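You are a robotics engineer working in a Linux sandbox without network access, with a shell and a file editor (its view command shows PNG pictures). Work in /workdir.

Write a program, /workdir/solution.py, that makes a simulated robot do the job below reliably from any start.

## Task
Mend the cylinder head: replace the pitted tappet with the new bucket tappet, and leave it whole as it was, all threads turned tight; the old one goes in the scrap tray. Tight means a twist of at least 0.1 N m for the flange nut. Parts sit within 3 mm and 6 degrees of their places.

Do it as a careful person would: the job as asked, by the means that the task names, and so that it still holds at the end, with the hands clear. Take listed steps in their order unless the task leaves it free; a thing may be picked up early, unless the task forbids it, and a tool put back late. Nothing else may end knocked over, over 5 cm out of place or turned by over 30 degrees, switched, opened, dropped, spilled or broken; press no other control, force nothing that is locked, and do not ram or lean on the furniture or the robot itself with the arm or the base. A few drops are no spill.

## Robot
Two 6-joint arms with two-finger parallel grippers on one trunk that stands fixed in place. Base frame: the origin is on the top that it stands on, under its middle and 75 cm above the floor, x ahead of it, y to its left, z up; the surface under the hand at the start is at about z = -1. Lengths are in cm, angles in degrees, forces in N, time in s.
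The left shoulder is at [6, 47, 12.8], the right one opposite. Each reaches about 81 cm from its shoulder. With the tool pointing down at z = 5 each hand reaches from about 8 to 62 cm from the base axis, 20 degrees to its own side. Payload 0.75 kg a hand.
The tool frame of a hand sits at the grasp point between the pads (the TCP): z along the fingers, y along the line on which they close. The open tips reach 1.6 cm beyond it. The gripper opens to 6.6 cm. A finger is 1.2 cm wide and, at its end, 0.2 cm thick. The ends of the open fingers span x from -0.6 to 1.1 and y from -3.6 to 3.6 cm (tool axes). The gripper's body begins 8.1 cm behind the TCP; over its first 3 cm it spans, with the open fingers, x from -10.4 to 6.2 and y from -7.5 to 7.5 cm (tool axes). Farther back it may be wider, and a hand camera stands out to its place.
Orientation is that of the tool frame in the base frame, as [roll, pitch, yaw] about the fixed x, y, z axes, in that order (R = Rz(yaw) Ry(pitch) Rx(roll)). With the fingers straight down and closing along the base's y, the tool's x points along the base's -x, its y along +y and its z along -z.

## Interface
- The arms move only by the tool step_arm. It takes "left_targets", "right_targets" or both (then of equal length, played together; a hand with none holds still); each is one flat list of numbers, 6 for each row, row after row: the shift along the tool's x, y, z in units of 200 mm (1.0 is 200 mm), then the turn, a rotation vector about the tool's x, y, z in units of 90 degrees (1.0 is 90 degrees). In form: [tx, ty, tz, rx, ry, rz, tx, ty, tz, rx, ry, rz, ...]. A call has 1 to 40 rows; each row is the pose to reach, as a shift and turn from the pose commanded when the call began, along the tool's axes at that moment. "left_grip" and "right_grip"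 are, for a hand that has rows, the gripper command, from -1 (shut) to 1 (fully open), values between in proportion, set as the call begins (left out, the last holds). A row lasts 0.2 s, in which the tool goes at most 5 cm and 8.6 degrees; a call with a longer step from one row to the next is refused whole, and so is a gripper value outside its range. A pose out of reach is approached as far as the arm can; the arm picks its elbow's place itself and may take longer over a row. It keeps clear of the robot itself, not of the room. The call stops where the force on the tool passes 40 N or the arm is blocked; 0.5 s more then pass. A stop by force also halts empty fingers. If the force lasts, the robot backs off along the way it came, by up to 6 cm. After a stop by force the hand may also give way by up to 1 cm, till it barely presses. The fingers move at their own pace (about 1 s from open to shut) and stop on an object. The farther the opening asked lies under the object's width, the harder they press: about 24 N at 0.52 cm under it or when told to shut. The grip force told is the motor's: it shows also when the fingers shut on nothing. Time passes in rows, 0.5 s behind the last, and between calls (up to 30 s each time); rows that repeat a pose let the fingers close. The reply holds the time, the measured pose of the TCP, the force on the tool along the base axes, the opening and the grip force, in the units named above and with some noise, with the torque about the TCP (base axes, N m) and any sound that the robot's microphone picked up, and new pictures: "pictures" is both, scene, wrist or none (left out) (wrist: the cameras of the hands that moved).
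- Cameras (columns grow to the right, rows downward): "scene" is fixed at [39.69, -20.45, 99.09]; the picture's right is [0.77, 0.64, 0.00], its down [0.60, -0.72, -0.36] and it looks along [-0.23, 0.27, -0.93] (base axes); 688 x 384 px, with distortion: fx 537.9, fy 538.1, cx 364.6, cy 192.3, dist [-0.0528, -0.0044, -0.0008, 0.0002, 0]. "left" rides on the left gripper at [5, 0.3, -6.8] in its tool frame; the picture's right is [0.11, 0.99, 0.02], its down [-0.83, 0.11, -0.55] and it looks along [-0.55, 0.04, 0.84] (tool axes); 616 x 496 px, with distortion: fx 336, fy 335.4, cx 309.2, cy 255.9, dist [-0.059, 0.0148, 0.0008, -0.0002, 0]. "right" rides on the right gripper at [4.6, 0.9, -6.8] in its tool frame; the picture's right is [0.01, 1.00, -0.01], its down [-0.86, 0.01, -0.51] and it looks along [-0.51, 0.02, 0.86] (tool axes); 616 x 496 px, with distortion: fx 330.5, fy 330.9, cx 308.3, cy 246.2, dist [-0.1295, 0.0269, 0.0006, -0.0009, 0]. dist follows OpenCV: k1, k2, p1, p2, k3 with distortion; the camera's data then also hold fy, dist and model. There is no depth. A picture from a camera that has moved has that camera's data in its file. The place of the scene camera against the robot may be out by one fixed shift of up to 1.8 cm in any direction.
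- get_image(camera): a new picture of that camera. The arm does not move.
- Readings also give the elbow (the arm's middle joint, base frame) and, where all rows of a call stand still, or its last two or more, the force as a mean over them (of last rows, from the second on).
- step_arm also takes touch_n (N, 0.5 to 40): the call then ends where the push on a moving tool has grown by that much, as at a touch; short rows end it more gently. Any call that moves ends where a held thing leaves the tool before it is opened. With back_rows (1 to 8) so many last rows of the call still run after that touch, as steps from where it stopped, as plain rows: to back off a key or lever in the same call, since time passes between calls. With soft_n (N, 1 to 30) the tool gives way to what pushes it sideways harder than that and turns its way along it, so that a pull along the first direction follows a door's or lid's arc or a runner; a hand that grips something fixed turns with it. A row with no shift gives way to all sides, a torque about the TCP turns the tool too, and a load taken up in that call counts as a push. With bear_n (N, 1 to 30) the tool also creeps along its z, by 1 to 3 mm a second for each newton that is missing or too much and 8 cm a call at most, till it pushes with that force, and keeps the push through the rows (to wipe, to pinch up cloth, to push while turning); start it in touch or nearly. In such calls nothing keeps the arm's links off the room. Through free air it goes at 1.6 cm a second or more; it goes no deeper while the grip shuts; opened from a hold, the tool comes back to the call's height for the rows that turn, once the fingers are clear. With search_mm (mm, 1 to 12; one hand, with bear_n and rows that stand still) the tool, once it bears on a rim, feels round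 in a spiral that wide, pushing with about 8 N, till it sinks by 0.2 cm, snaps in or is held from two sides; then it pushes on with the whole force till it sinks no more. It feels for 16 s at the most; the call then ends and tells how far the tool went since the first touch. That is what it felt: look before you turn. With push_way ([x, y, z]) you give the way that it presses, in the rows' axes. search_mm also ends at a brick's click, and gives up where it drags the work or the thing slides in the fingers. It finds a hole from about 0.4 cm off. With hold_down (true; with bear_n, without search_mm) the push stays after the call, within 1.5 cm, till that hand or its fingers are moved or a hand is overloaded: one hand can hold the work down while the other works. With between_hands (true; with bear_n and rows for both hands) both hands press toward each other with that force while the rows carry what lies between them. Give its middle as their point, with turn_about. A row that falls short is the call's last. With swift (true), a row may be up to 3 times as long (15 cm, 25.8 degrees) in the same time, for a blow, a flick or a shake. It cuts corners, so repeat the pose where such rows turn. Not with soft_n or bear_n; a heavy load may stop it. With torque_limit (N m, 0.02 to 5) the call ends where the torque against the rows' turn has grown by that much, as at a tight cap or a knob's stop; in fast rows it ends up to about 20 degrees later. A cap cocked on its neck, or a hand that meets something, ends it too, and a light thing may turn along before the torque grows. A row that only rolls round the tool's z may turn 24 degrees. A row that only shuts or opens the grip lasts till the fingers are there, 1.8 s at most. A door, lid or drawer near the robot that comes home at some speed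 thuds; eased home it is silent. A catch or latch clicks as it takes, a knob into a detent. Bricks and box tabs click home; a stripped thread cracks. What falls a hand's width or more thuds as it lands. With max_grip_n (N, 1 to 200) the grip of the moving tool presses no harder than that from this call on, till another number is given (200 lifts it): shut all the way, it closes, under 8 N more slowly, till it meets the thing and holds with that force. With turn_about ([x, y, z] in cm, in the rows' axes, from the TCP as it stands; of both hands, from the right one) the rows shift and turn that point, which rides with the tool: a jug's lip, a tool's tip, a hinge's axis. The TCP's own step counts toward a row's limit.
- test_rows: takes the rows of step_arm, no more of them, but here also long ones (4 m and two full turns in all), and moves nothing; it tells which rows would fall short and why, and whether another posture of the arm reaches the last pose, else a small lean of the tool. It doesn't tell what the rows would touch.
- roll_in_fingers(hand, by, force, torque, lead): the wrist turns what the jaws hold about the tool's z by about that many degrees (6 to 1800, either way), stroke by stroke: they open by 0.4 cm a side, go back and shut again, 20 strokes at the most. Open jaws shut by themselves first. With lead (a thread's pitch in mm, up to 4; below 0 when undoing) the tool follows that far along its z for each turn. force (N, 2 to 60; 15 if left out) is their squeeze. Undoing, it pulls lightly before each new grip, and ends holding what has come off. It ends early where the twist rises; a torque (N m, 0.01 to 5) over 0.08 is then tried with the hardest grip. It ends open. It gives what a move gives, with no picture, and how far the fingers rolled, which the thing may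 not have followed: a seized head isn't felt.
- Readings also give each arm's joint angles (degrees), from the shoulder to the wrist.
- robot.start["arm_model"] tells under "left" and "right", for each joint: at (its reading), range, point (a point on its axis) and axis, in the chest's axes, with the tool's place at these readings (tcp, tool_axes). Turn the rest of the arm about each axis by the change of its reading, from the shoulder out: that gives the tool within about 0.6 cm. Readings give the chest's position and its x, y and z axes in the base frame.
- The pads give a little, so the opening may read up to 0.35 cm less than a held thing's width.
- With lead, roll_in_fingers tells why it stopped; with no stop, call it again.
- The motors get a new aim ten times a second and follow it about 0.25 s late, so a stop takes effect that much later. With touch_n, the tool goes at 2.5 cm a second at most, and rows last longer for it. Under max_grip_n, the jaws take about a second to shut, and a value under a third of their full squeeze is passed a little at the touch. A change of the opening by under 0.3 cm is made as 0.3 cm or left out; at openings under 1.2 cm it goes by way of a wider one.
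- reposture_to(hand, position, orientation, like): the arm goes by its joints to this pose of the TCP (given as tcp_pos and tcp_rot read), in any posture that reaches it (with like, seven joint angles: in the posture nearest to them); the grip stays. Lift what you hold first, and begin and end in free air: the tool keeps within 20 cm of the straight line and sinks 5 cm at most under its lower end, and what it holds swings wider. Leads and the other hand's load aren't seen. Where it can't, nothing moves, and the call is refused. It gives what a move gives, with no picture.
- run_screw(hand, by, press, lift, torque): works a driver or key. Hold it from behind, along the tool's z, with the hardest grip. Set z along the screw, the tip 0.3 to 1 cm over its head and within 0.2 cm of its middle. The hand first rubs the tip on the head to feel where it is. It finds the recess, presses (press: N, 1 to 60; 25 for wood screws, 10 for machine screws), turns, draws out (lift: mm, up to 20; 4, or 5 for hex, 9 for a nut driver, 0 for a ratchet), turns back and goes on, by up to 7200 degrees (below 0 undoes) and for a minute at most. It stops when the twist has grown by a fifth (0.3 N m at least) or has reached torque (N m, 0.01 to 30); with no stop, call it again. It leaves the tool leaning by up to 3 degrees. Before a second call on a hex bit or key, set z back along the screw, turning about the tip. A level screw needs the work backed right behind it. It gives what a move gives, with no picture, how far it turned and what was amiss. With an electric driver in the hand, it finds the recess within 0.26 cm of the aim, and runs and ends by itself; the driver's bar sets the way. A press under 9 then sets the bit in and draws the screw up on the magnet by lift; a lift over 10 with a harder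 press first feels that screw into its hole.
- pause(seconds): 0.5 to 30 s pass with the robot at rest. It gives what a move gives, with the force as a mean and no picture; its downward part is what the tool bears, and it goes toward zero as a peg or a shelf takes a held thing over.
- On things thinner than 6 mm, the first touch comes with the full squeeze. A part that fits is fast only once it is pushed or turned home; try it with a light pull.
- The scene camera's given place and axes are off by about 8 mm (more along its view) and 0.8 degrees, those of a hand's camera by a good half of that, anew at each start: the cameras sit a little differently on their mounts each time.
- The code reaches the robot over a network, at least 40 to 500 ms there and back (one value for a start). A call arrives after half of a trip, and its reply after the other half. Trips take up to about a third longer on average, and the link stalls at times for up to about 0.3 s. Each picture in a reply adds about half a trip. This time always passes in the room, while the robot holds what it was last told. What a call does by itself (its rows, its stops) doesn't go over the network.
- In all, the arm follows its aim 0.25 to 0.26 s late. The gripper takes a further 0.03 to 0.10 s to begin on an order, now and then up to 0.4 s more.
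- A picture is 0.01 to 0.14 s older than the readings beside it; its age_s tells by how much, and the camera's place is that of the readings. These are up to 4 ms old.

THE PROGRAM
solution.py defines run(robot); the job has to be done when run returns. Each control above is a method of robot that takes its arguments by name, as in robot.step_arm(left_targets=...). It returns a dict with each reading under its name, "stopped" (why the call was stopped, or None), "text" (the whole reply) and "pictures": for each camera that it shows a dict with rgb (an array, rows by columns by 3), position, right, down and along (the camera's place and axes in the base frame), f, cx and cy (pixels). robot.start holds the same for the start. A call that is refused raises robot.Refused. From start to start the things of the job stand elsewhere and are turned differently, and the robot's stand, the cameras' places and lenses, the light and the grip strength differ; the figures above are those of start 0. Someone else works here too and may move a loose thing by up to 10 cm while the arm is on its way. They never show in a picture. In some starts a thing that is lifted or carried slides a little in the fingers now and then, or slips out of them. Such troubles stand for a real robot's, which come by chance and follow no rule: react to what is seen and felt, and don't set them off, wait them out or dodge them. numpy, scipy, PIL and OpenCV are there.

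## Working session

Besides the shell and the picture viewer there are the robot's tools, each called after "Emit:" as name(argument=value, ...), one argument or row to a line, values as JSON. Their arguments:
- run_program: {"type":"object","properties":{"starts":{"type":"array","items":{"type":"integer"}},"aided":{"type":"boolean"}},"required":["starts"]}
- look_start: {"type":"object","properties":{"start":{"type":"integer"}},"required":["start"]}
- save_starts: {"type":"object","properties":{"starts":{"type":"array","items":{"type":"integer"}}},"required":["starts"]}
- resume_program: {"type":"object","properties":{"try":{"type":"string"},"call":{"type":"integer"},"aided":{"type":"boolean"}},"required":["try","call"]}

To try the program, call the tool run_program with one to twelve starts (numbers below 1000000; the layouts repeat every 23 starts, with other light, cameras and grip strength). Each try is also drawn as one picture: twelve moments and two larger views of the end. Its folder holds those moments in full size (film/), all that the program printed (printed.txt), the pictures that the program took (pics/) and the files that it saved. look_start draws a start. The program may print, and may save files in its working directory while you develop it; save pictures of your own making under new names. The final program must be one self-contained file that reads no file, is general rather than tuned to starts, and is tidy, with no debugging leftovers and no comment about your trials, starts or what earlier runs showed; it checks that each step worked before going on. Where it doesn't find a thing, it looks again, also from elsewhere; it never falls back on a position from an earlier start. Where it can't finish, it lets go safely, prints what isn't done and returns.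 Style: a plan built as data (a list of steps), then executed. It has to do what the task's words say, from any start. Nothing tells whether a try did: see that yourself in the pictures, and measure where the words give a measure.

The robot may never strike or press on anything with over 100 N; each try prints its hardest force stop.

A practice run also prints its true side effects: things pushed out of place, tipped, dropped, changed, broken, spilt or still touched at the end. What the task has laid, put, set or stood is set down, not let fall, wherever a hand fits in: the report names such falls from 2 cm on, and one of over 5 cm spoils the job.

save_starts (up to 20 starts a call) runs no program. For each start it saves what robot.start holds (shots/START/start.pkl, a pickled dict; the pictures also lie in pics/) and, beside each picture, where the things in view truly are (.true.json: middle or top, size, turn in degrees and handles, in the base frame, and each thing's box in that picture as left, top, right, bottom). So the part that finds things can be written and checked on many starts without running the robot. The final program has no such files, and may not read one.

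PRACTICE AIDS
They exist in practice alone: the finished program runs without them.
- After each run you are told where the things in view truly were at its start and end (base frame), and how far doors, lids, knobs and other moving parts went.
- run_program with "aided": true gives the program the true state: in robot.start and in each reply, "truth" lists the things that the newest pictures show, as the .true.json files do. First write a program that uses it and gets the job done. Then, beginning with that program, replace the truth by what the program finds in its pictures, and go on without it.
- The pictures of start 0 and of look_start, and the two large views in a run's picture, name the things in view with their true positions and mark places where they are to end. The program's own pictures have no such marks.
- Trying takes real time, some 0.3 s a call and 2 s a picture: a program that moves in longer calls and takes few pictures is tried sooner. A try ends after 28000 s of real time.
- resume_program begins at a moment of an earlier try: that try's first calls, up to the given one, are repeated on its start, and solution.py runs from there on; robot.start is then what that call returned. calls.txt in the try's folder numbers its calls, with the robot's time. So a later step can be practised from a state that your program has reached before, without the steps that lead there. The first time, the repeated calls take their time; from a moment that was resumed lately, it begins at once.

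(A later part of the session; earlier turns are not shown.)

```bash
cd /workdir && cat src/50_bench.py src/60_job.py
```

```text
# ---------------------------------------------------------------------------------------------------- the bench

TRAY = np.array([6.1, 4.8, 2.4])
TRAY_FLOOR = 0.4
# The head's fixed features as upright blocks: middle, half length, half width, rounding, top.
HEAD_BLOCKS = np.array([(0, 0, 13.9, 6.05, 0.5, 0)]
                       + [(0, y, 13.5, 0, 0.4, RIM[2]) for y in (-5.65, 5.65)]
                       + [(x, 0, 0, 5.65, 0.4, RIM[2]) for x in (-13.47, 13.47)]
                       + [(x, 0, 0.82, 2.96, 0, 2.68) for x in BEARINGS]
                       + [(x, y, 0, 0, 0.4, STUD_TOP) for x in BEARINGS for y in (-STUD_SPAN, STUD_SPAN)])


def tint(colour):
    """Hue and saturation as the angle and size of a complex number."""
    return colour @ np.exp(2j * np.pi * np.arange(3) / 3).astype(np.complex64) / (colour.max(axis=-1) + 10)


def hand_points(opening):
    """Points on a hand, in tool axes."""
    points = []
    for back in (0, 0.8, 1.6, 2.6, 3.6, 4.8, 6, 7.5, 9):
        across = np.linspace(-0.15 - 0.35 * min(back, 5.5), 0.85 + 0.2 * min(back, 5.5), 3)
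        outward = opening / 2 + np.linspace(0, 0.17 + 0.45 * back, 3)
        points.append(grid(across, np.r_[outward, -outward], [TIP - back]))
    points.append(grid([-3.5, 0, 3.5], np.linspace(-7.5, 7.5, 7), [-8.1, -11]))
    points.append(grid([-10.4, -8, -5.5], [-2.6, 0, 2.6], [-8.1, -11.5, -15]))
    points.append(grid([4, 6.2], [-1.5, 0.3, 2.1], [-6.2, -9]))
    points += [4 * circle(8) - back * UP for back in (15, 20)]
    return np.vstack([part.reshape(-1, 3) for part in points])


def block_distance(points, block):
    beyond = np.abs(points[..., :2] - block[:2]) - block[2:4]
    aside = norm(np.maximum(beyond, 0), axis=-1) + np.minimum(beyond.max(axis=-1), 0) - block[4]
    above = points[..., 2] - block[5]
    return np.hypot(np.maximum(aside, 0), np.maximum(above, 0)) + np.minimum(np.maximum(aside, above), 0)


def rod_distance(points, start, end, radius):
    way = np.subtract(end, start)
    part = np.clip((points - start) @ way / (way @ way), 0, 1)
    return norm(points - start - part[..., None] * way, axis=-1) - radius


class Bench:
    """A map of the bench in cells of 1 cm: where it is bare, and how tall things elsewhere can be at the most."""

    def __init__(self, head, views):
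        self.head = head
        self.cells = grid(np.arange(-30, 61), np.arange(-65, 66), [head.bench])[:, :, 0]
        self.tallest, self.votes = np.full(self.cells.shape[:2], 28.0), np.zeros(self.cells.shape[:2])
        self.balance, self.wood = {}, {}
        for arm in {view.arm for view in views}:
            self.learn_colours(arm, [view for view in views if view.arm is arm])
        for view in views:
            self.vote(view)
        for view in views:
            self.carve(view)

    def shown(self, points, view):
        return view.shows(view.project(points)) & ~self.head.hides(points, view.pose[:3, 3])

    def learn_colours(self, arm, views):
        """A camera's white balance from the head's grey rim, and the commonest clear colour around the head."""
        def colours(points):
            return np.vstack([view.sample(view.project(points[self.shown(points, view)]), view.colour) for view in views])

        rim = colours(self.head.at(grid(np.arange(-12, 12.1, 0.5), [-5.65, 5.65], [RIM[2]]).reshape(-1, 3))) + 1
        rim = rim[rim.max(axis=1) <= max(245, np.percentile(rim.max(axis=1), 25))]
        self.balance[arm] = np.median(rim.mean(axis=1, keepdims=True) / rim, axis=0)
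        around = grid(np.arange(-26, 26.1, 0.5), np.arange(-18, 18.1, 0.5), [-DECK_HEIGHT]).reshape(-1, 3)
        tints = tint(colours(self.head.at(around)) * self.balance[arm])
        tints = tints[(np.abs(tints) > 0.15) & (np.angle(tints) > 0.15)]
        tints = tints[::len(tints) // 1500 + 1]
        near = np.abs(tints[:, None] - tints) < 0.07
        self.wood[arm] = tints[near[near.sum(axis=1).argmax()]].mean()

    def tints(self, view):
        return tint(cv2.GaussianBlur(view.colour, (0, 0), 1.0) * self.balance[view.arm])

    def bare_pixels(self, view):
        ratio = self.tints(view) / self.wood[view.arm]
        glare = view.colour.max(axis=2) > 245
        return ((np.angle(ratio) > -0.22) & (np.angle(ratio) < 0.25 + 0.3 * glare) & (np.abs(ratio) > 0.62)
                & (np.abs(ratio) < 1.45) & (view.grey > 30)).astype(np.uint8)

    def vote(self, view):
        steep = self.shown(self.cells, view) * np.maximum(0, unit(view.pose[:3, 3] - self.cells)[..., 2] - 0.4) ** 3
        self.votes += steep * (2.0 * view.sample(view.project(self.cells), self.bare_pixels(view)) - 1)

    @property
    def bare(self):
        patches = ndimage.label(ndimage.binary_opening(self.votes > 0, np.ones((3, 3))))[0]
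        return (np.bincount(patches.ravel())[patches] > 250) & (patches > 0)

    def carve(self, view):
        """Every ray that ends on bare bench has passed through free air."""
        bare, eye = cv2.erode(self.bare_pixels(view), np.ones((5, 5))), view.pose[:3, 3]
        for height in np.arange(0, eye[2] - self.head.bench - 2, 1.5):
            ends = eye + (self.cells + height * UP - eye) / (1 - height / (eye[2] - self.head.bench))
            free = self.shown(ends, view) & (view.sample(view.project(ends), bare) > 0) & (self.read(self.bare, ends) > 0)
            self.tallest[free] = np.minimum(self.tallest[free], height)

    def revise(self, view):
        """Strike off the cells on which a new view shows something."""
        steep = self.shown(self.cells, view) & (unit(view.pose[:3, 3] - self.cells)[..., 2] > 0.7)
        taken = steep & (view.sample(view.project(self.cells), self.bare_pixels(view)) == 0)
        self.votes[ndimage.binary_opening(taken, np.ones((2, 2)))] = -1

    def read(self, field, points):
        index = np.moveaxis((points - self.cells[0, 0])[..., :2], -1, 0)
        return ndimage.map_coordinates(field.astype(float), index, order=1, mode="nearest")

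    def room(self, points):
        """How far points are from anything but bare bench, and from the bench's edge or something large."""
        bare = self.bare
        large = ndimage.binary_opening(~bare & ~self.head.covers(self.cells, 3), np.ones((11, 11)))
        return [self.read(ndimage.distance_transform_edt(free), points) for free in (bare, ~large)]

    def openness(self, points):
        """The share of bare bench around points."""
        return self.read(ndimage.uniform_filter(self.bare.astype(float), 11), points)

    def doubt(self, points):
        """How deep points lie in space that no camera has seen to be free, apart from around the head and the mast."""
        known = self.head.covers(self.cells, 4) | (norm(self.cells[..., :2] - [-2, 0], axis=-1) < 10)
        tallest = np.where(known, np.minimum(self.tallest, 3), ndimage.median_filter(self.tallest, 3))
        height = self.read(tallest, points)
        return np.maximum(0, height - np.maximum(points[..., 2] - self.head.bench, 0))

    def distance(self, points):
        """How far points are from the head, the mast and the bench."""
        local = self.head.local(points)
        return np.min([self.head.size * block_distance(local, block) for block in HEAD_BLOCKS]
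                      + [block_distance(points, np.array([0, 0, 0, 0, 5.7, 8.5])),
                         rod_distance(points, [0, 0, 10], [-17, 0, 55], 3.3), points[..., 2] - self.head.bench], axis=0)

    def find_tray(self, views):
        """The middle of the red tray's floor, or None."""
        cells = grid(np.arange(-25, 55, 0.5), np.arange(-55, 55, 0.5), [self.head.bench])[:, :, 0]
        votes, seen = np.zeros(cells.shape[:2]), np.zeros(cells.shape[:2])
        for view in views:
            tints, wood = self.tints(view), self.wood[view.arm]
            red = ((tints.real > 0.45) & (np.abs(tints - 0.68) < 0.8 * np.abs(tints - wood))).astype(np.uint8)
            levels = np.array([cells + TRAY_FLOOR * UP, cells + TRAY[2] * UP])
            shown = self.shown(levels, view).all(axis=0)
            votes += shown * (1.5 * view.sample(view.project(levels), red).all(axis=0) - 0.5)
            seen += shown
        evidence = np.clip(2 * votes / np.maximum(seen, 1), -1, 1)
        offsets = grid(np.arange(-8, 8.1, 0.5), np.arange(-8, 8.1, 0.5), [0])[:, :, 0]
        boxes = [(np.abs(offsets @ turn("z", yaw)) <= TRAY).all(axis=-1) for yaw in range(0, 180, 10)]
        match = np.max([cv2.filter2D(evidence, -1, box / box.sum()) for box in boxes], axis=0)
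        return cells[match > match.max() - 0.01].mean(axis=0) + TRAY_FLOOR * UP if match.max() > 0.3 else None


# ---------------------------------------------------------------------------------------------------- getting about

class Workplace:
    """What is known of the bench, and how the hands see it and get about over it."""

    def __init__(self, robot):
        self.arms = [Arm(robot, "right"), Arm(robot, "left")]
        self.head = self.bench = self.calibration = self.busy = None
        self.views, self.parts = [], {}

    @staticmethod
    def home(arm):
        return frame([24, 36 * arm.sign, 28], down())

    def nearest_arm(self, point):
        return min(self.arms, key=lambda arm: norm(arm.base - point))

    def look(self, arm):
        """The hand's present view, with the arm's pose corrected by the holes that it shows."""
        if arm.view is None:
            arm.stay(look=True)
        view, arm.fix = arm.view, np.eye(4)
        view.head = self.head
        arm.place_view(view)
        seen, pixels = match_holes(view, self.head, 0.8) if self.head.covers(arm.position, 2) else ([], [])
        if len(seen):
            holes, tool = self.head.at(HOLES[seen]), view.tool
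            change = adjust(lambda v: (view.project(holes, tool @ nudge(v) @ arm.eye) - pixels).ravel() / 0.25,
                            [0.08] * 3 + [0.12] * 3, rounds=2)
            arm.fix = tool @ nudge(change) @ inv(tool)
            arm.place_view(view, arm.fix)
            trace("  look", arm.side, seen, change)
        trace_view(view)
        return view

    def look_past(self, arm):
        """The hand's present view without what it holds."""
        view = self.look(arm)
        if arm.load:
            pixels = view.project(carry(view.tool @ arm.in_hand, arm.load.shape.points))
            hull = cv2.convexHull(pixels[pixels[:, 0] > -999].astype(np.int32))
            view.covered = cv2.dilate(cv2.fillConvexPoly(view.covered, hull, 255), np.ones((15, 15)))
        return view

    def glance(self, arm, pose):
        arm.move(pose, look=True)
        self.views.append(arm.view)
        return arm.view

    def find_head(self, arm):
        for x, y, yaw in ((17, 5, 0), (15, 0, 0), (22, 8, 20), (14, 12, -20), (25, 2, 0), (12, 4, 0)):
            head = spot_head(self.glance(arm, frame([x, y * arm.sign, 26], down(yaw * arm.sign, 12))), DECK_HEIGHT - 0.5)
            if head:
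                return head
        raise Trouble("the cylinder head was not found")

    def calibrate(self, arm):
        """Look over an arm's side of the bench, then at the head from all sides."""
        for x, y, lean in ((28, 40, 5), (24, 27, 22), (14, 25, 22), (4, 25, 22), (16, 18, 12)):
            self.glance(arm, frame([x, y * arm.sign, 29], down(0, lean)))
        rough = self.find_head(arm)
        self.calibration = self.calibration or Calibration(rough)
        self.calibration.sightings.append((arm.view, *match_holes(arm.view, rough, 2.0)))
        self.calibration.add_arm(arm, [view for view in self.views if view.arm is arm])
        self.head = self.calibration.solve()
        for along, across, height, yaw in ((4, 3, 12, 0), (3, 0, 14, 80), (3, 1, 13, 35), (0, 1, 13, -35),
                                           (1, 0, 14, -80), (9, 2, 11, 0)):
            spot = self.head.position + [across, along * arm.sign, height]
            reach = (spot - arm.base) * FLAT
            view = self.glance(arm, frame(spot - unit(reach) * max(0, norm(reach) - 50), down(yaw * arm.sign)))
            self.calibration.sightings.append((view, *match_holes(view, self.head, 1.6)))
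            self.head = self.calibration.solve()
        arm.move(frame(arm.position + 4 * UP, down()))
        arm.move(self.home(arm))
        for view in self.views:
            view.arm.place_view(view)

    def risks(self, arm, poses, opening, margin=0.0, spare=None):
        """For each pose, the risk from known things (1 at a touch or a limit of the arm) and from unseen ones."""
        points = hand_points(opening)
        wanted = margin + 0.15 + 0.08 * (TIP - points[:, 2])
        if arm.load and margin:
            load = carry(arm.in_hand, arm.load.shape.points[::len(arm.load.shape.points) // 60])
            points, wanted = np.r_[points, load], np.r_[wanted, margin * (0.7 + 0.08 * norm(load, axis=1))]
        points = np.einsum("nij,kj->nki", poses[:, :3, :3], points) + poses[:, None, :3, 3]
        gaps = [self.bench.distance(points)]
        gaps += [part.distance(points) for part in self.parts.values()
                 if part is not spare and part.state not in (HELD, LOST)]
        gaps += [rod_distance(points, other.base * FLAT, other.base, 7.5) for other in self.arms]
        gaps += [rod_distance(points, *carry(self.home(other), [[0, 0, -9], [0, 0, -20]]), 10)
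                 for other in self.arms if other is not arm]
        near = np.maximum(0, 1 - np.min(gaps, axis=0) / wanted).max(axis=1)
        unseen = np.minimum(self.bench.doubt(points) / 4, 1)
        return arm.chain.strain(poses) + near ** 2, 0.4 * unseen.mean(axis=1) + 0.12 * unseen.max(axis=1)

    def costs(self, arm, poses, opening, margin=0.0, spare=None):
        """The risks of poses, with the strain of rising from them."""
        return sum(self.risks(arm, poses, opening, margin, spare)) + 0.4 * arm.chain.strain(frame(6 * UP) @ poses)

    def cheapest(self, arm, poses, opening, extra=0.0, margin=0.0, spare=None):
        """The least sum of a pose's cost and its extra, and which pose has it."""
        extra = np.broadcast_to(extra, len(poses))
        least = extra + arm.chain.strain(poses)
        order, best = np.argsort(least), (np.inf, 0)
        for batch in np.array_split(order, len(order) // 100 + 1)[:25]:
            if least[batch[0]] >= best[0]:
                break
            costs = extra[batch] + self.costs(arm, poses[batch], opening, margin, spare)
            best = min(best, (costs.min(), batch[costs.argmin()]))
        return best

    def route(self, arm, goal, opening):
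        """The lowest clear way to a pose: up, round the shoulder, down."""
        start, best = arm.pose, (np.inf, [])
        if norm((goal - start)[:2, 3]) < 0.7 and askew(goal, start) < 6:
            return straight(start, goal, 2.0)
        floor = min(start[2, 3], goal[2, 3])
        for effort, rise, pull in sorted((0.006 * rise + 0.004 * pull, rise, pull)
                                         for rise in (0, 1.5, *range(3, 28, 2)) for pull in (0, 5, 10, 16)):
            if effort >= best[0]:
                break
            level = arm.arc(goal, floor + rise, pull)
            up, descent = straight(start, level[0], 2.0)[:-1], straight(level[-1], goal, 2.0)
            known, unseen = self.risks(arm, np.array(up + level + descent), opening, 1.6)
            cost = effort + known[len(up):-len(descent)].max() + 0.15 * unseen.sum()
            best = min(best, (cost, up + level[:1] + level + level[-1:] + descent), key=lambda way: way[0])
        trace("  route", arm.side, goal[:3, 3], yaw_of(goal), "cost", best[0], "top", max(p[2, 3] for p in best[1]), len(best[1]))
        return best[1]

    def travel(self, arm, goal, grip=None, look=False):
        """Bring a hand to a pose in free air, after the other hand has made way."""
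        if self.busy not in (None, arm):
            self.travel(self.busy, self.home(self.busy))
        self.busy = arm
        if not self.head.covers(goal[:3, 3], 2):
            arm.fix = np.eye(4)
        for _ in range(4):
            reply = arm.follow(self.route(arm, goal, max(arm.opening, grip or 0)), grip=grip, look=look)
            if norm(goal[:3, 3] - arm.position) < 1.5:
                return
            trace("  SHORT", goal[:3, 3] - arm.position, reply["stopped"])
            if reply["stopped"]:
                arm.move(shifted(arm.pose, 2 * UP + unit((arm.base - arm.position) * FLAT)))
        raise Trouble(f"the {arm.side} hand does not get where it should")

    def look_at(self, arm, point, distance, unlike=()):
        """A view of a point from about that far, and from another side than the given views."""
        sight = arm.eye[:3, 3] + distance * arm.eye[:3, :3] @ unit(np.array([0, -0.48 if arm.load else -0.25, 1]))
        poses = np.array([frame(point - down(yaw, lean) @ sight, down(yaw, lean))
                          for yaw in range(0, 360, 20) for lean in (20, 10, 0, -12, -24)])
        eyes = (poses @ arm.eye)[:, :3, 3]
        extra = 0.3 * (1 - unit(eyes - point)[:, 2]) + 2.0 * self.head.hides(point, eyes)
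        extra += 0.0003 * between(poses[:, :3, 1], arm.pose[:3, 1])
        extra += sum(0.3 * (between(unit(eyes - point), unit(view.pose[:3, 3] - point)) < 25) for view in unlike)
        cost, index = self.cheapest(arm, poses, OPEN, extra, margin=1.0)
        if cost > 1.8:
            return None
        self.travel(arm, poses[index], grip=None if arm.load else OPEN, look=True)
        return self.look_past(arm)
```

```bash
cd /workdir && cat src/70_hands.py
```

```text
# ---------------------------------------------------------------------------------------------------- handling

class Hands(Workplace):
    """Finding, taking, carrying and seating parts."""
    CLEAR_MATCH = 0.5
    STEEPEST_LEAN = 33

    def sight(self, view, part, near, reach):
        """The pose of a resting part if a view shows it near a pose, else None."""
        turns = {NUT: range(-24, 25, 12), TAPPET: [0]}.get(part.kind, range(-6, 7, 3))
        steps = np.arange(-reach, reach + 0.01, 0.15)
        pose = best_match(view, part.shape, [frame(near[:3, 3], turn("z", yaw) @ near[:3, :3]) for yaw in turns],
                          grid(steps, steps, [0]).reshape(-1, 3))
        rocking = [5, 0.5] if part.kind is SHAFT else [0.01, 0.01]
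        pose, score = fit_shape(view, part.shape, pose, [1, 1, 0.05, *rocking, 10], turn("z", yaw_of(pose)))
        trace_part("  sight", self, view, part, pose, "score", score, "moved", pose[:3, 3] - near[:3, 3])
        return pose if score > self.CLEAR_MATCH else None

    def check_seated(self, view, part):
        """See whether a part is in its place, rests just over it or is not there."""
        steps = np.arange(-0.3, 0.31, 0.15)
        shifts = grid(steps, steps, np.arange(0, part.kind.entry, 0.15)).reshape(-1, 3)
        turns = range(0, 60, 10) if part.kind is NUT else [0]
        pose = best_match(view, part.shape, [part.home @ frame(axes=turn("z", yaw)) for yaw in turns], shifts,
                          0.15 * norm(shifts * [1, 1, 0.2], axis=1))
        pose, score = fit_shape(view, part.shape, pose, [0.05, 0.05, 0.3, 2, 1, 2], self.head.axes)
        trace_part("  seated", self, view, part, pose, "score", score)
        if score < self.CLEAR_MATCH - 0.05:
            part.state = LOST
        elif part.kind is NUT or norm((pose - part.home)[:3, 3]) < 0.3 and askew(pose, part.home) < 6:
            part.pose, part.state = part.home, FITTED
        else:
            part.pose, part.state = pose, UNSEATED

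    def candidates(self, views, part, middle, reach):
        """Where on the bench the views suggest that a part stands, best first."""
        steps = [np.arange(-limit, limit, 0.3) for limit in np.broadcast_to(reach, 2)]
        spots = grid(steps[0] + middle[0], steps[1] + middle[1], [self.head.bench])[:, :, 0]
        turns = {NUT: range(0, 60, 20), TAPPET: [0]}.get(part.kind, range(-90, 90, 6))
        poses = [frame(part.height * UP, turn("z", yaw_of(part.pose) + yaw)) for yaw in turns]
        found = search(views, part.shape, poses, spots, self.bench.shown, 0.6 * (len(views) > 1))
        taken, poses = [other.position for other in self.parts.values() if other.state == LOOSE and other is not part], []
        for score, pose in found:
            if self.bench.openness(pose[None, :3, 3])[0] > 0.15 and all(norm(pose[:3, 3] - spot) > 1.5 for spot in taken):
                taken.append(pose[:3, 3])
                poses.append(pose)
                trace("  candidate", part.name, score, pose[:3, 3]) if len(poses) < 4 else None
        return poses

    def confirm(self, part, poses):
        """Take a closer look at likely poses until one proves to be the part."""
        for pose in poses:
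            arm = self.nearest_arm(pose[:3, 3])
            view = self.look_at(arm, pose[:3, 3], 15) or self.look_at(arm, pose[:3, 3], 24)
            pose = view and self.sight(view, part, pose, 1.5)
            if pose is not None:
                part.pose, part.state = pose, LOOSE
                return True
        return False

    def find(self, part):
        """Search around the place where a part was last known to be."""
        if part.home is not None and norm((part.pose - part.home)[:2, 3]) < 2:
            view = self.look_at(self.nearest_arm(part.position), part.home[:3, 3], 15)
            if view:
                self.check_seated(view, part)
        middle = np.r_[part.position[:2], self.head.bench + 1]
        for point in middle + np.r_[np.zeros((1, 3)), 11 * circle(5), 24 * circle(8)]:
            if part.state == LOST and self.bench.openness(point[None])[0] > 0.25:
                view = self.look_at(self.nearest_arm(point), point, 27)
                if view:
                    self.confirm(part, self.candidates([view], part, point, 18)[:2])
        if part.state == LOST:
            raise Trouble(f"the {part.name} was not found")

    def check_hold(self, arm):
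        """See how the part lies in the fingers now."""
        part, view = arm.load, self.look(arm)
        view.covered = np.zeros_like(view.covered)
        last, axes = view.tool @ arm.in_hand, view.tool[:3, :3]
        pad = view.tool @ frame([0.3, 0, TIP - 0.5])
        slides = grid(np.arange(-0.9, 0.91, 0.15), [0], np.arange(-0.6, 1.21, 0.15)).reshape(-1, 3)
        pose, score = fit_shape(view, part.shape, last, [0.1, 0.05, 0.05, 1, 1.5, 1], axes)
        for tilts in np.array_split(np.arange(-30, 31, 2 if part.kind is SHAFT else 6), 3):
            slid = best_match(view, part.shape, [pad @ frame(axes=turn("y", tilt)) @ inv(pad) @ last for tilt in tilts],
                              slides @ axes.T, 0.002 * np.abs(tilts)[:, None] + 0.08 * norm(slides, axis=1))
            slid, rival = fit_shape(view, part.shape, slid, [0.2, 0.05, 0.1, 1, 3, 1], axes)
            if rival - 0.06 > score:
                pose, score = slid, rival - 0.06
        trace_part("  hold", self, view, part, pose, "score", score, "slid", axes.T @ (pose - last)[:3, 3], np.degrees(axes.T @ rotation_vector(pose[:3, :3] @ last[:3, :3].T)))
        if score > self.CLEAR_MATCH - 0.08:
            arm.in_hand = inv(view.tool) @ pose
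        part.pose = view.tool @ arm.in_hand

    def holder(self, part):
        return next((arm for arm in self.arms if arm.load is part), None)

    def close_on(self, arm, part, goal):
        """Lower the fingers and shut them; on the camshaft, right beside a lobe, which keeps its heavy end up."""
        arm.move(goal, 0.4)
        arm.settle(goal, 0.13, 0.18, 3)
        if part.kind is SHAFT:
            arm.stay(grip=SHAFT.width * part.size + 0.3)
            arm.settle(shifted(goal, 0.18 * part.pose[:3, 0]), 0.08, 0.2, 3)
        arm.stay(grip=0, look=True)
        self.look(arm)
        if abs(arm.opening + 0.1 - part.kind.width * part.size) > 0.3:
            trace("  opening", arm.opening)
            self.let_go(arm, part)
            raise Trouble(f"the fingers did not close on the {part.name}")
        self.note_load(arm, part)

    def note_load(self, arm, part):
        """The pads have drawn the part to the middle and square to them."""
        in_hand = inv(arm.pose) @ part.pose
        normal = in_hand[:3, :3] @ unit(in_hand[1, :3] * {CAP: [0, 1, 0], SHAFT: [0, 1, 1]}.get(part.kind, FLAT))
        arm.in_hand = frame(in_hand[:3, 3] * [1, 0, 1], rotation(np.cross(normal, [0, 1, 0])) @ in_hand[:3, :3])
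        if part.kind is NUT:
            arm.in_hand = arm.in_hand @ frame(axes=turn("z", wrap(yaw_of(inv(arm.in_hand)), 60)))
        arm.load, arm.held_width, part.state = part, arm.opening, HELD
        self.check_hold(arm)

    def let_go(self, arm, part):
        """Ease the push, open the fingers and rise."""
        arm.load = None
        arm.move(arm.pose)
        arm.stay(grip=max(part.kind.opening, arm.opening + 0.6))
        arm.move(shifted(arm.pose, 3.5 * UP), 1.0, look=True)
        return self.look(arm)

    def fitting_costs(self, arm, part):
        """The holds with which a part can be taken from its place or put there, their leans and their costs."""
        holds, leans = part.holds(part.kind.lean)
        return holds, leans, 0.01 * np.abs(leans) + self.costs(arm, part.home @ holds, part.kind.opening, spare=part)

    def take_out(self, part, preferred):
        """Grip a part in its place on the head and lift it clear."""
        choices = {arm: self.fitting_costs(arm, part) for arm in self.arms}
        arm = min(self.arms, key=lambda arm: choices[arm][2].min() + 0.3 * (arm is not preferred))
        holds, _, costs = choices[arm]
        goal = part.pose @ holds[costs.argmin()]
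        trace(" take_out", part.name, arm.side, "cost", costs.min(), "yaw", yaw_of(goal), "lean", between(goal[:3, 2], -UP))
        above = shifted(goal, (part.kind.depth + part.kind.block[3] + 0.7) * UP)
        self.travel(arm, shifted(above, max(0, self.head.at(0, 0, 8.2)[2] - above[2, 3]) * UP), part.kind.opening, True)
        self.look(arm)
        if arm.position[2] > above[2, 3] + 1.5:
            arm.settle(frame([*goal[:2, 3], arm.position[2]], goal[:3, :3]), 0.2, 1.0)
            arm.move(above, 1.0, look=True)
            self.look(arm)
        arm.settle(above, 0.12, 0.3)
        self.close_on(arm, part, goal)
        arm.move(shifted(arm.pose, (part.kind.entry + 1.2) * UP), 0.3, look=True)
        self.check_hold(arm)

    def pick(self, arm, part, hold):
        """Pick a part off the bench; False if it turns out to lie otherwise than was thought."""
        for height, reach in ((4.0, 1.5), (part.kind.depth + part.kind.block[3] / 2 + 0.8, 0.45)):
            before = part.pose
            self.travel(arm, shifted(part.pose @ hold, height * UP), part.kind.opening, True)
            pose = self.sight(self.look(arm), part, part.pose, reach)
            if pose is None:
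                part.state = LOST
                raise Trouble(f"the {part.name} is no longer where it was")
            part.pose = pose
            if askew(pose, before) > 15 and not part.round:
                return False
        goal = part.pose @ hold
        arm.settle(shifted(goal, height * UP), 0.1, 0.3)
        self.close_on(arm, part, goal)
        arm.move(shifted(arm.pose, 2 * UP), 0.7)
        return True

    def fetch(self, part, holds, extras, limit):
        """Pick up a loose part in the easiest way, given each arm's extra costs; None if no way is easy enough."""
        for _ in range(3):
            cost, index, arm = min(((*self.cheapest(arm, part.pose @ holds, part.kind.opening, extra, spare=part), arm)
                                    for arm, extra in extras.items()), key=lambda choice: choice[0])
            trace(" fetch", part.name, arm.side, "cost", cost, "yaw", yaw_of(part.pose @ holds[index]), "lean", between(holds[index][:3, 2], -UP))
            if cost > limit:
                return None
            if self.pick(arm, part, holds[index]):
                return arm
        raise Trouble(f"the {part.name} does not stay as it was seen")

    def take_anyhow(self, part, preferred):
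        holds, leans = part.holds(self.STEEPEST_LEAN)
        extras = {arm: 0.008 * np.abs(leans) + 0.3 * (arm is not preferred) for arm in self.arms}
        arm = self.holder(part) or self.fetch(part, holds, extras, 2.5)
        if arm is None:
            raise Trouble(f"the {part.name} lies out of reach")
        return arm

    def room_for(self, part, poses):
        """How much bare bench is left round a part in each pose, and how far it is from the edge or something large."""
        centres, radius = part.footprint()
        points = np.einsum("nij,kj->nki", poses[:, :3, :3], centres) + poses[:, None, :3, 3] - part.height * UP
        room, edge = self.bench.room(points)
        for other in self.parts.values():
            if other.state == LOOSE:
                room = np.minimum(room, other.distance(points))
        return room.min(axis=1) - radius, edge.min(axis=1)

    def free_place(self, arm, taker):
        """A pose for the held part on bare bench, where the given arm can take it again."""
        part = arm.load
        spots = self.bench.cells[::2, ::2][self.bench.bare[::2, ::2]] + part.height * UP
        turns = np.arange(-180, 180, 15 if part.kind is SHAFT else 30)
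        axes = [turn("z", yaw_of(part.pose) + angle) for angle in turns]
        poses = np.array([frame(spot, each) for spot in spots for each in axes])
        room, edge = self.room_for(part, poses)
        spots = poses[:, :3, 3]
        extra = (0.06 * np.maximum(0, 3.5 - room) ** 2 + 0.025 * np.maximum(0, 10 - edge) + 9 * (room < 0.8)
                 + 0.004 * norm((spots - self.head.position) * FLAT, axis=1)
                 + 0.0003 * np.resize(np.abs(turns), len(poses)))
        if taker is arm:
            extra += 0.015 * np.maximum(0, 14 - np.abs(spots[:, 1]))
        else:
            extra += taker.chain.strain(np.array([frame(spot, down(bearing(spot - taker.base), -part.kind.lean / 2))
                                                  for spot in spots[::len(axes)]])).repeat(len(axes))
        cost, index = self.cheapest(arm, poses @ inv(arm.in_hand), part.kind.opening, extra)
        trace(" free_place", part.name, poses[index][:3, 3], yaw_of(poses[index]), "room", room[index], "cost", cost)
        if cost > 9:
            raise Trouble(f"there is no room for the {part.name} on the bench")
        return poses[index]

    def press(self, arm, goal, pace=0.25, look=False):
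        """Push down a little beyond a pose; tells how far above it the tool stays."""
        arm.move(shifted(goal, -0.45 * UP), pace, pressing=True, look=look)
        trace("  press", arm.position - goal[:3, 3], arm.reading("contact_force"), arm.reply["stopped"])
        return arm.position[2] - goal[2, 3]

    def set_down(self, arm, pose):
        """Lower the held part until it stands, and let go; tells whether it is then seen there."""
        part = arm.load
        goal = pose @ inv(arm.in_hand)
        self.travel(arm, shifted(goal, UP))
        unloaded = arm.push
        for lower in np.arange(0, 1.3, 0.3):
            if self.press(arm, shifted(goal, -lower * UP)) > -0.22 or arm.push > max(unloaded, 5) + 8:
                break
        part.pose, part.state = frame(part.position, turn("z", yaw_of(part.pose))), LOST
        pose = self.sight(self.let_go(arm, part), part, part.pose, 0.9)
        if pose is not None:
            part.pose, part.state = pose, LOOSE
        return pose is not None

    def park(self, arm, taker):
        """Stand the held part on a free place, after a look that the place is still free."""
        part = arm.load
        for _ in range(5):
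            pose, in_hand = self.free_place(arm, taker), arm.in_hand
            self.travel(arm, shifted(pose @ inv(in_hand), 6 * UP), look=True)
            self.check_hold(arm)
            self.bench.revise(self.look_past(arm))
            if self.room_for(part, pose[None])[0][0] > 0.5 and askew(in_hand, arm.in_hand) < 6:
                break
        if not self.set_down(arm, pose):
            raise Trouble(f"the {part.name} does not stand where it was put")

    def fitting_pose(self, arm):
        """The pose in which the held part is best put in its place, and its cost; a round part goes in at any turn."""
        part = arm.load
        turns = range(0, 360, 15) if part.round else [0]
        poses = np.array([part.home @ frame(axes=turn("z", angle)) for angle in turns])
        cost, index = self.cheapest(arm, poses @ inv(arm.in_hand), part.kind.opening)
        return poses[index], cost

    def holds_well(self, arm):
        kind = arm.load.kind
        return (between(arm.in_hand[2, :3], -UP) < kind.lean + 9 and abs(arm.in_hand[0, 3] - kind.aside) < 0.4 + kind.aside
                and self.fitting_pose(arm)[1] < 1.7)

    def take_for_fitting(self, part, arms):
        """Get a part into a hand as it must be held to go in its place, by way of a better place if need be."""
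        taker, extras = self.nearest_arm(part.home[:3, 3]), {}
        if self.holder(part) in arms and self.holds_well(self.holder(part)):
            return self.holder(part)
        for arm in arms:
            holds, leans, costs = self.fitting_costs(arm, part)
            extras[arm] = np.array([costs[leans == lean].min() for lean in leans]) if part.round else costs
        for limit in (0.8, 1.3, 1.7):
            arm = not self.holder(part) and self.fetch(part, holds, extras, limit)
            if arm:
                return arm
            self.park(self.take_anyhow(part, taker), taker)
        raise Trouble(f"the {part.name} cannot be gripped for fitting")

    def hover(self, arm, pose, within, aside=np.zeros(3)):
        """Bring the held part to just above its pose on the head; aside keeps it off a neighbour on its way down."""
        part = arm.load
        low = shifted(pose, (part.kind.entry * part.size + 0.5) * UP)
        high = shifted(pose, (self.head.at(0, 0, STUD_TOP + 1.5)[2] + part.height - pose[2, 3]) * UP + aside)
        if norm((part.pose - pose)[:2, 3]) > 0.7 or askew(part.pose, pose) > 6:
            self.travel(arm, high @ inv(arm.in_hand), look=True)
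            self.check_hold(arm)
            if not self.holds_well(arm):
                raise Trouble(f"the {part.name} has turned in the fingers")
            arm.settle(high @ inv(arm.in_hand), 0.2, 0.6)
        arm.move(shifted(low, aside / 2) @ inv(arm.in_hand), 0.8, look=True)
        self.check_hold(arm)
        arm.settle(low @ inv(arm.in_hand), within, 0.25, 8)
        trace("  hover", part.name, (part.pose - low)[:3, 3], askew(part.pose, low))

    def seat(self, arm, aside):
        """Lower the held part into its place, feeling for the way in where it does not go by itself."""
        part, pose = arm.load, self.fitting_pose(arm)[0]
        entry = part.kind.entry * part.size
        for attempt in range(5):
            self.hover(arm, pose, 0.06, aside * (attempt == 0))
            goal = pose @ inv(arm.in_hand)
            if self.press(arm, shifted(goal, (entry - 0.6) * UP), 0.2) > 0.05:
                arm.stay(2, bear_n=6, search_mm=3)
                trace("  searched", arm.position - goal[:3, 3], arm.reply["stopped"])
                if arm.position[2] - goal[2, 3] > entry - 0.55:
                    continue
            for height in np.arange(0, entry - 0.6, 0.8)[::-1]:
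                if height < arm.position[2] - goal[2, 3] and self.press(arm, shifted(goal, height * UP)) > 0.25:
                    break
            self.check_hold(arm)
            if part.position[2] - pose[2, 3] < 0.35:
                part.state = LOST
                self.check_seated(self.let_go(arm, part), part)
                return
        arm.move(shifted(arm.pose, (entry + 1) * UP), 0.5)
        self.park(arm, arm)
```

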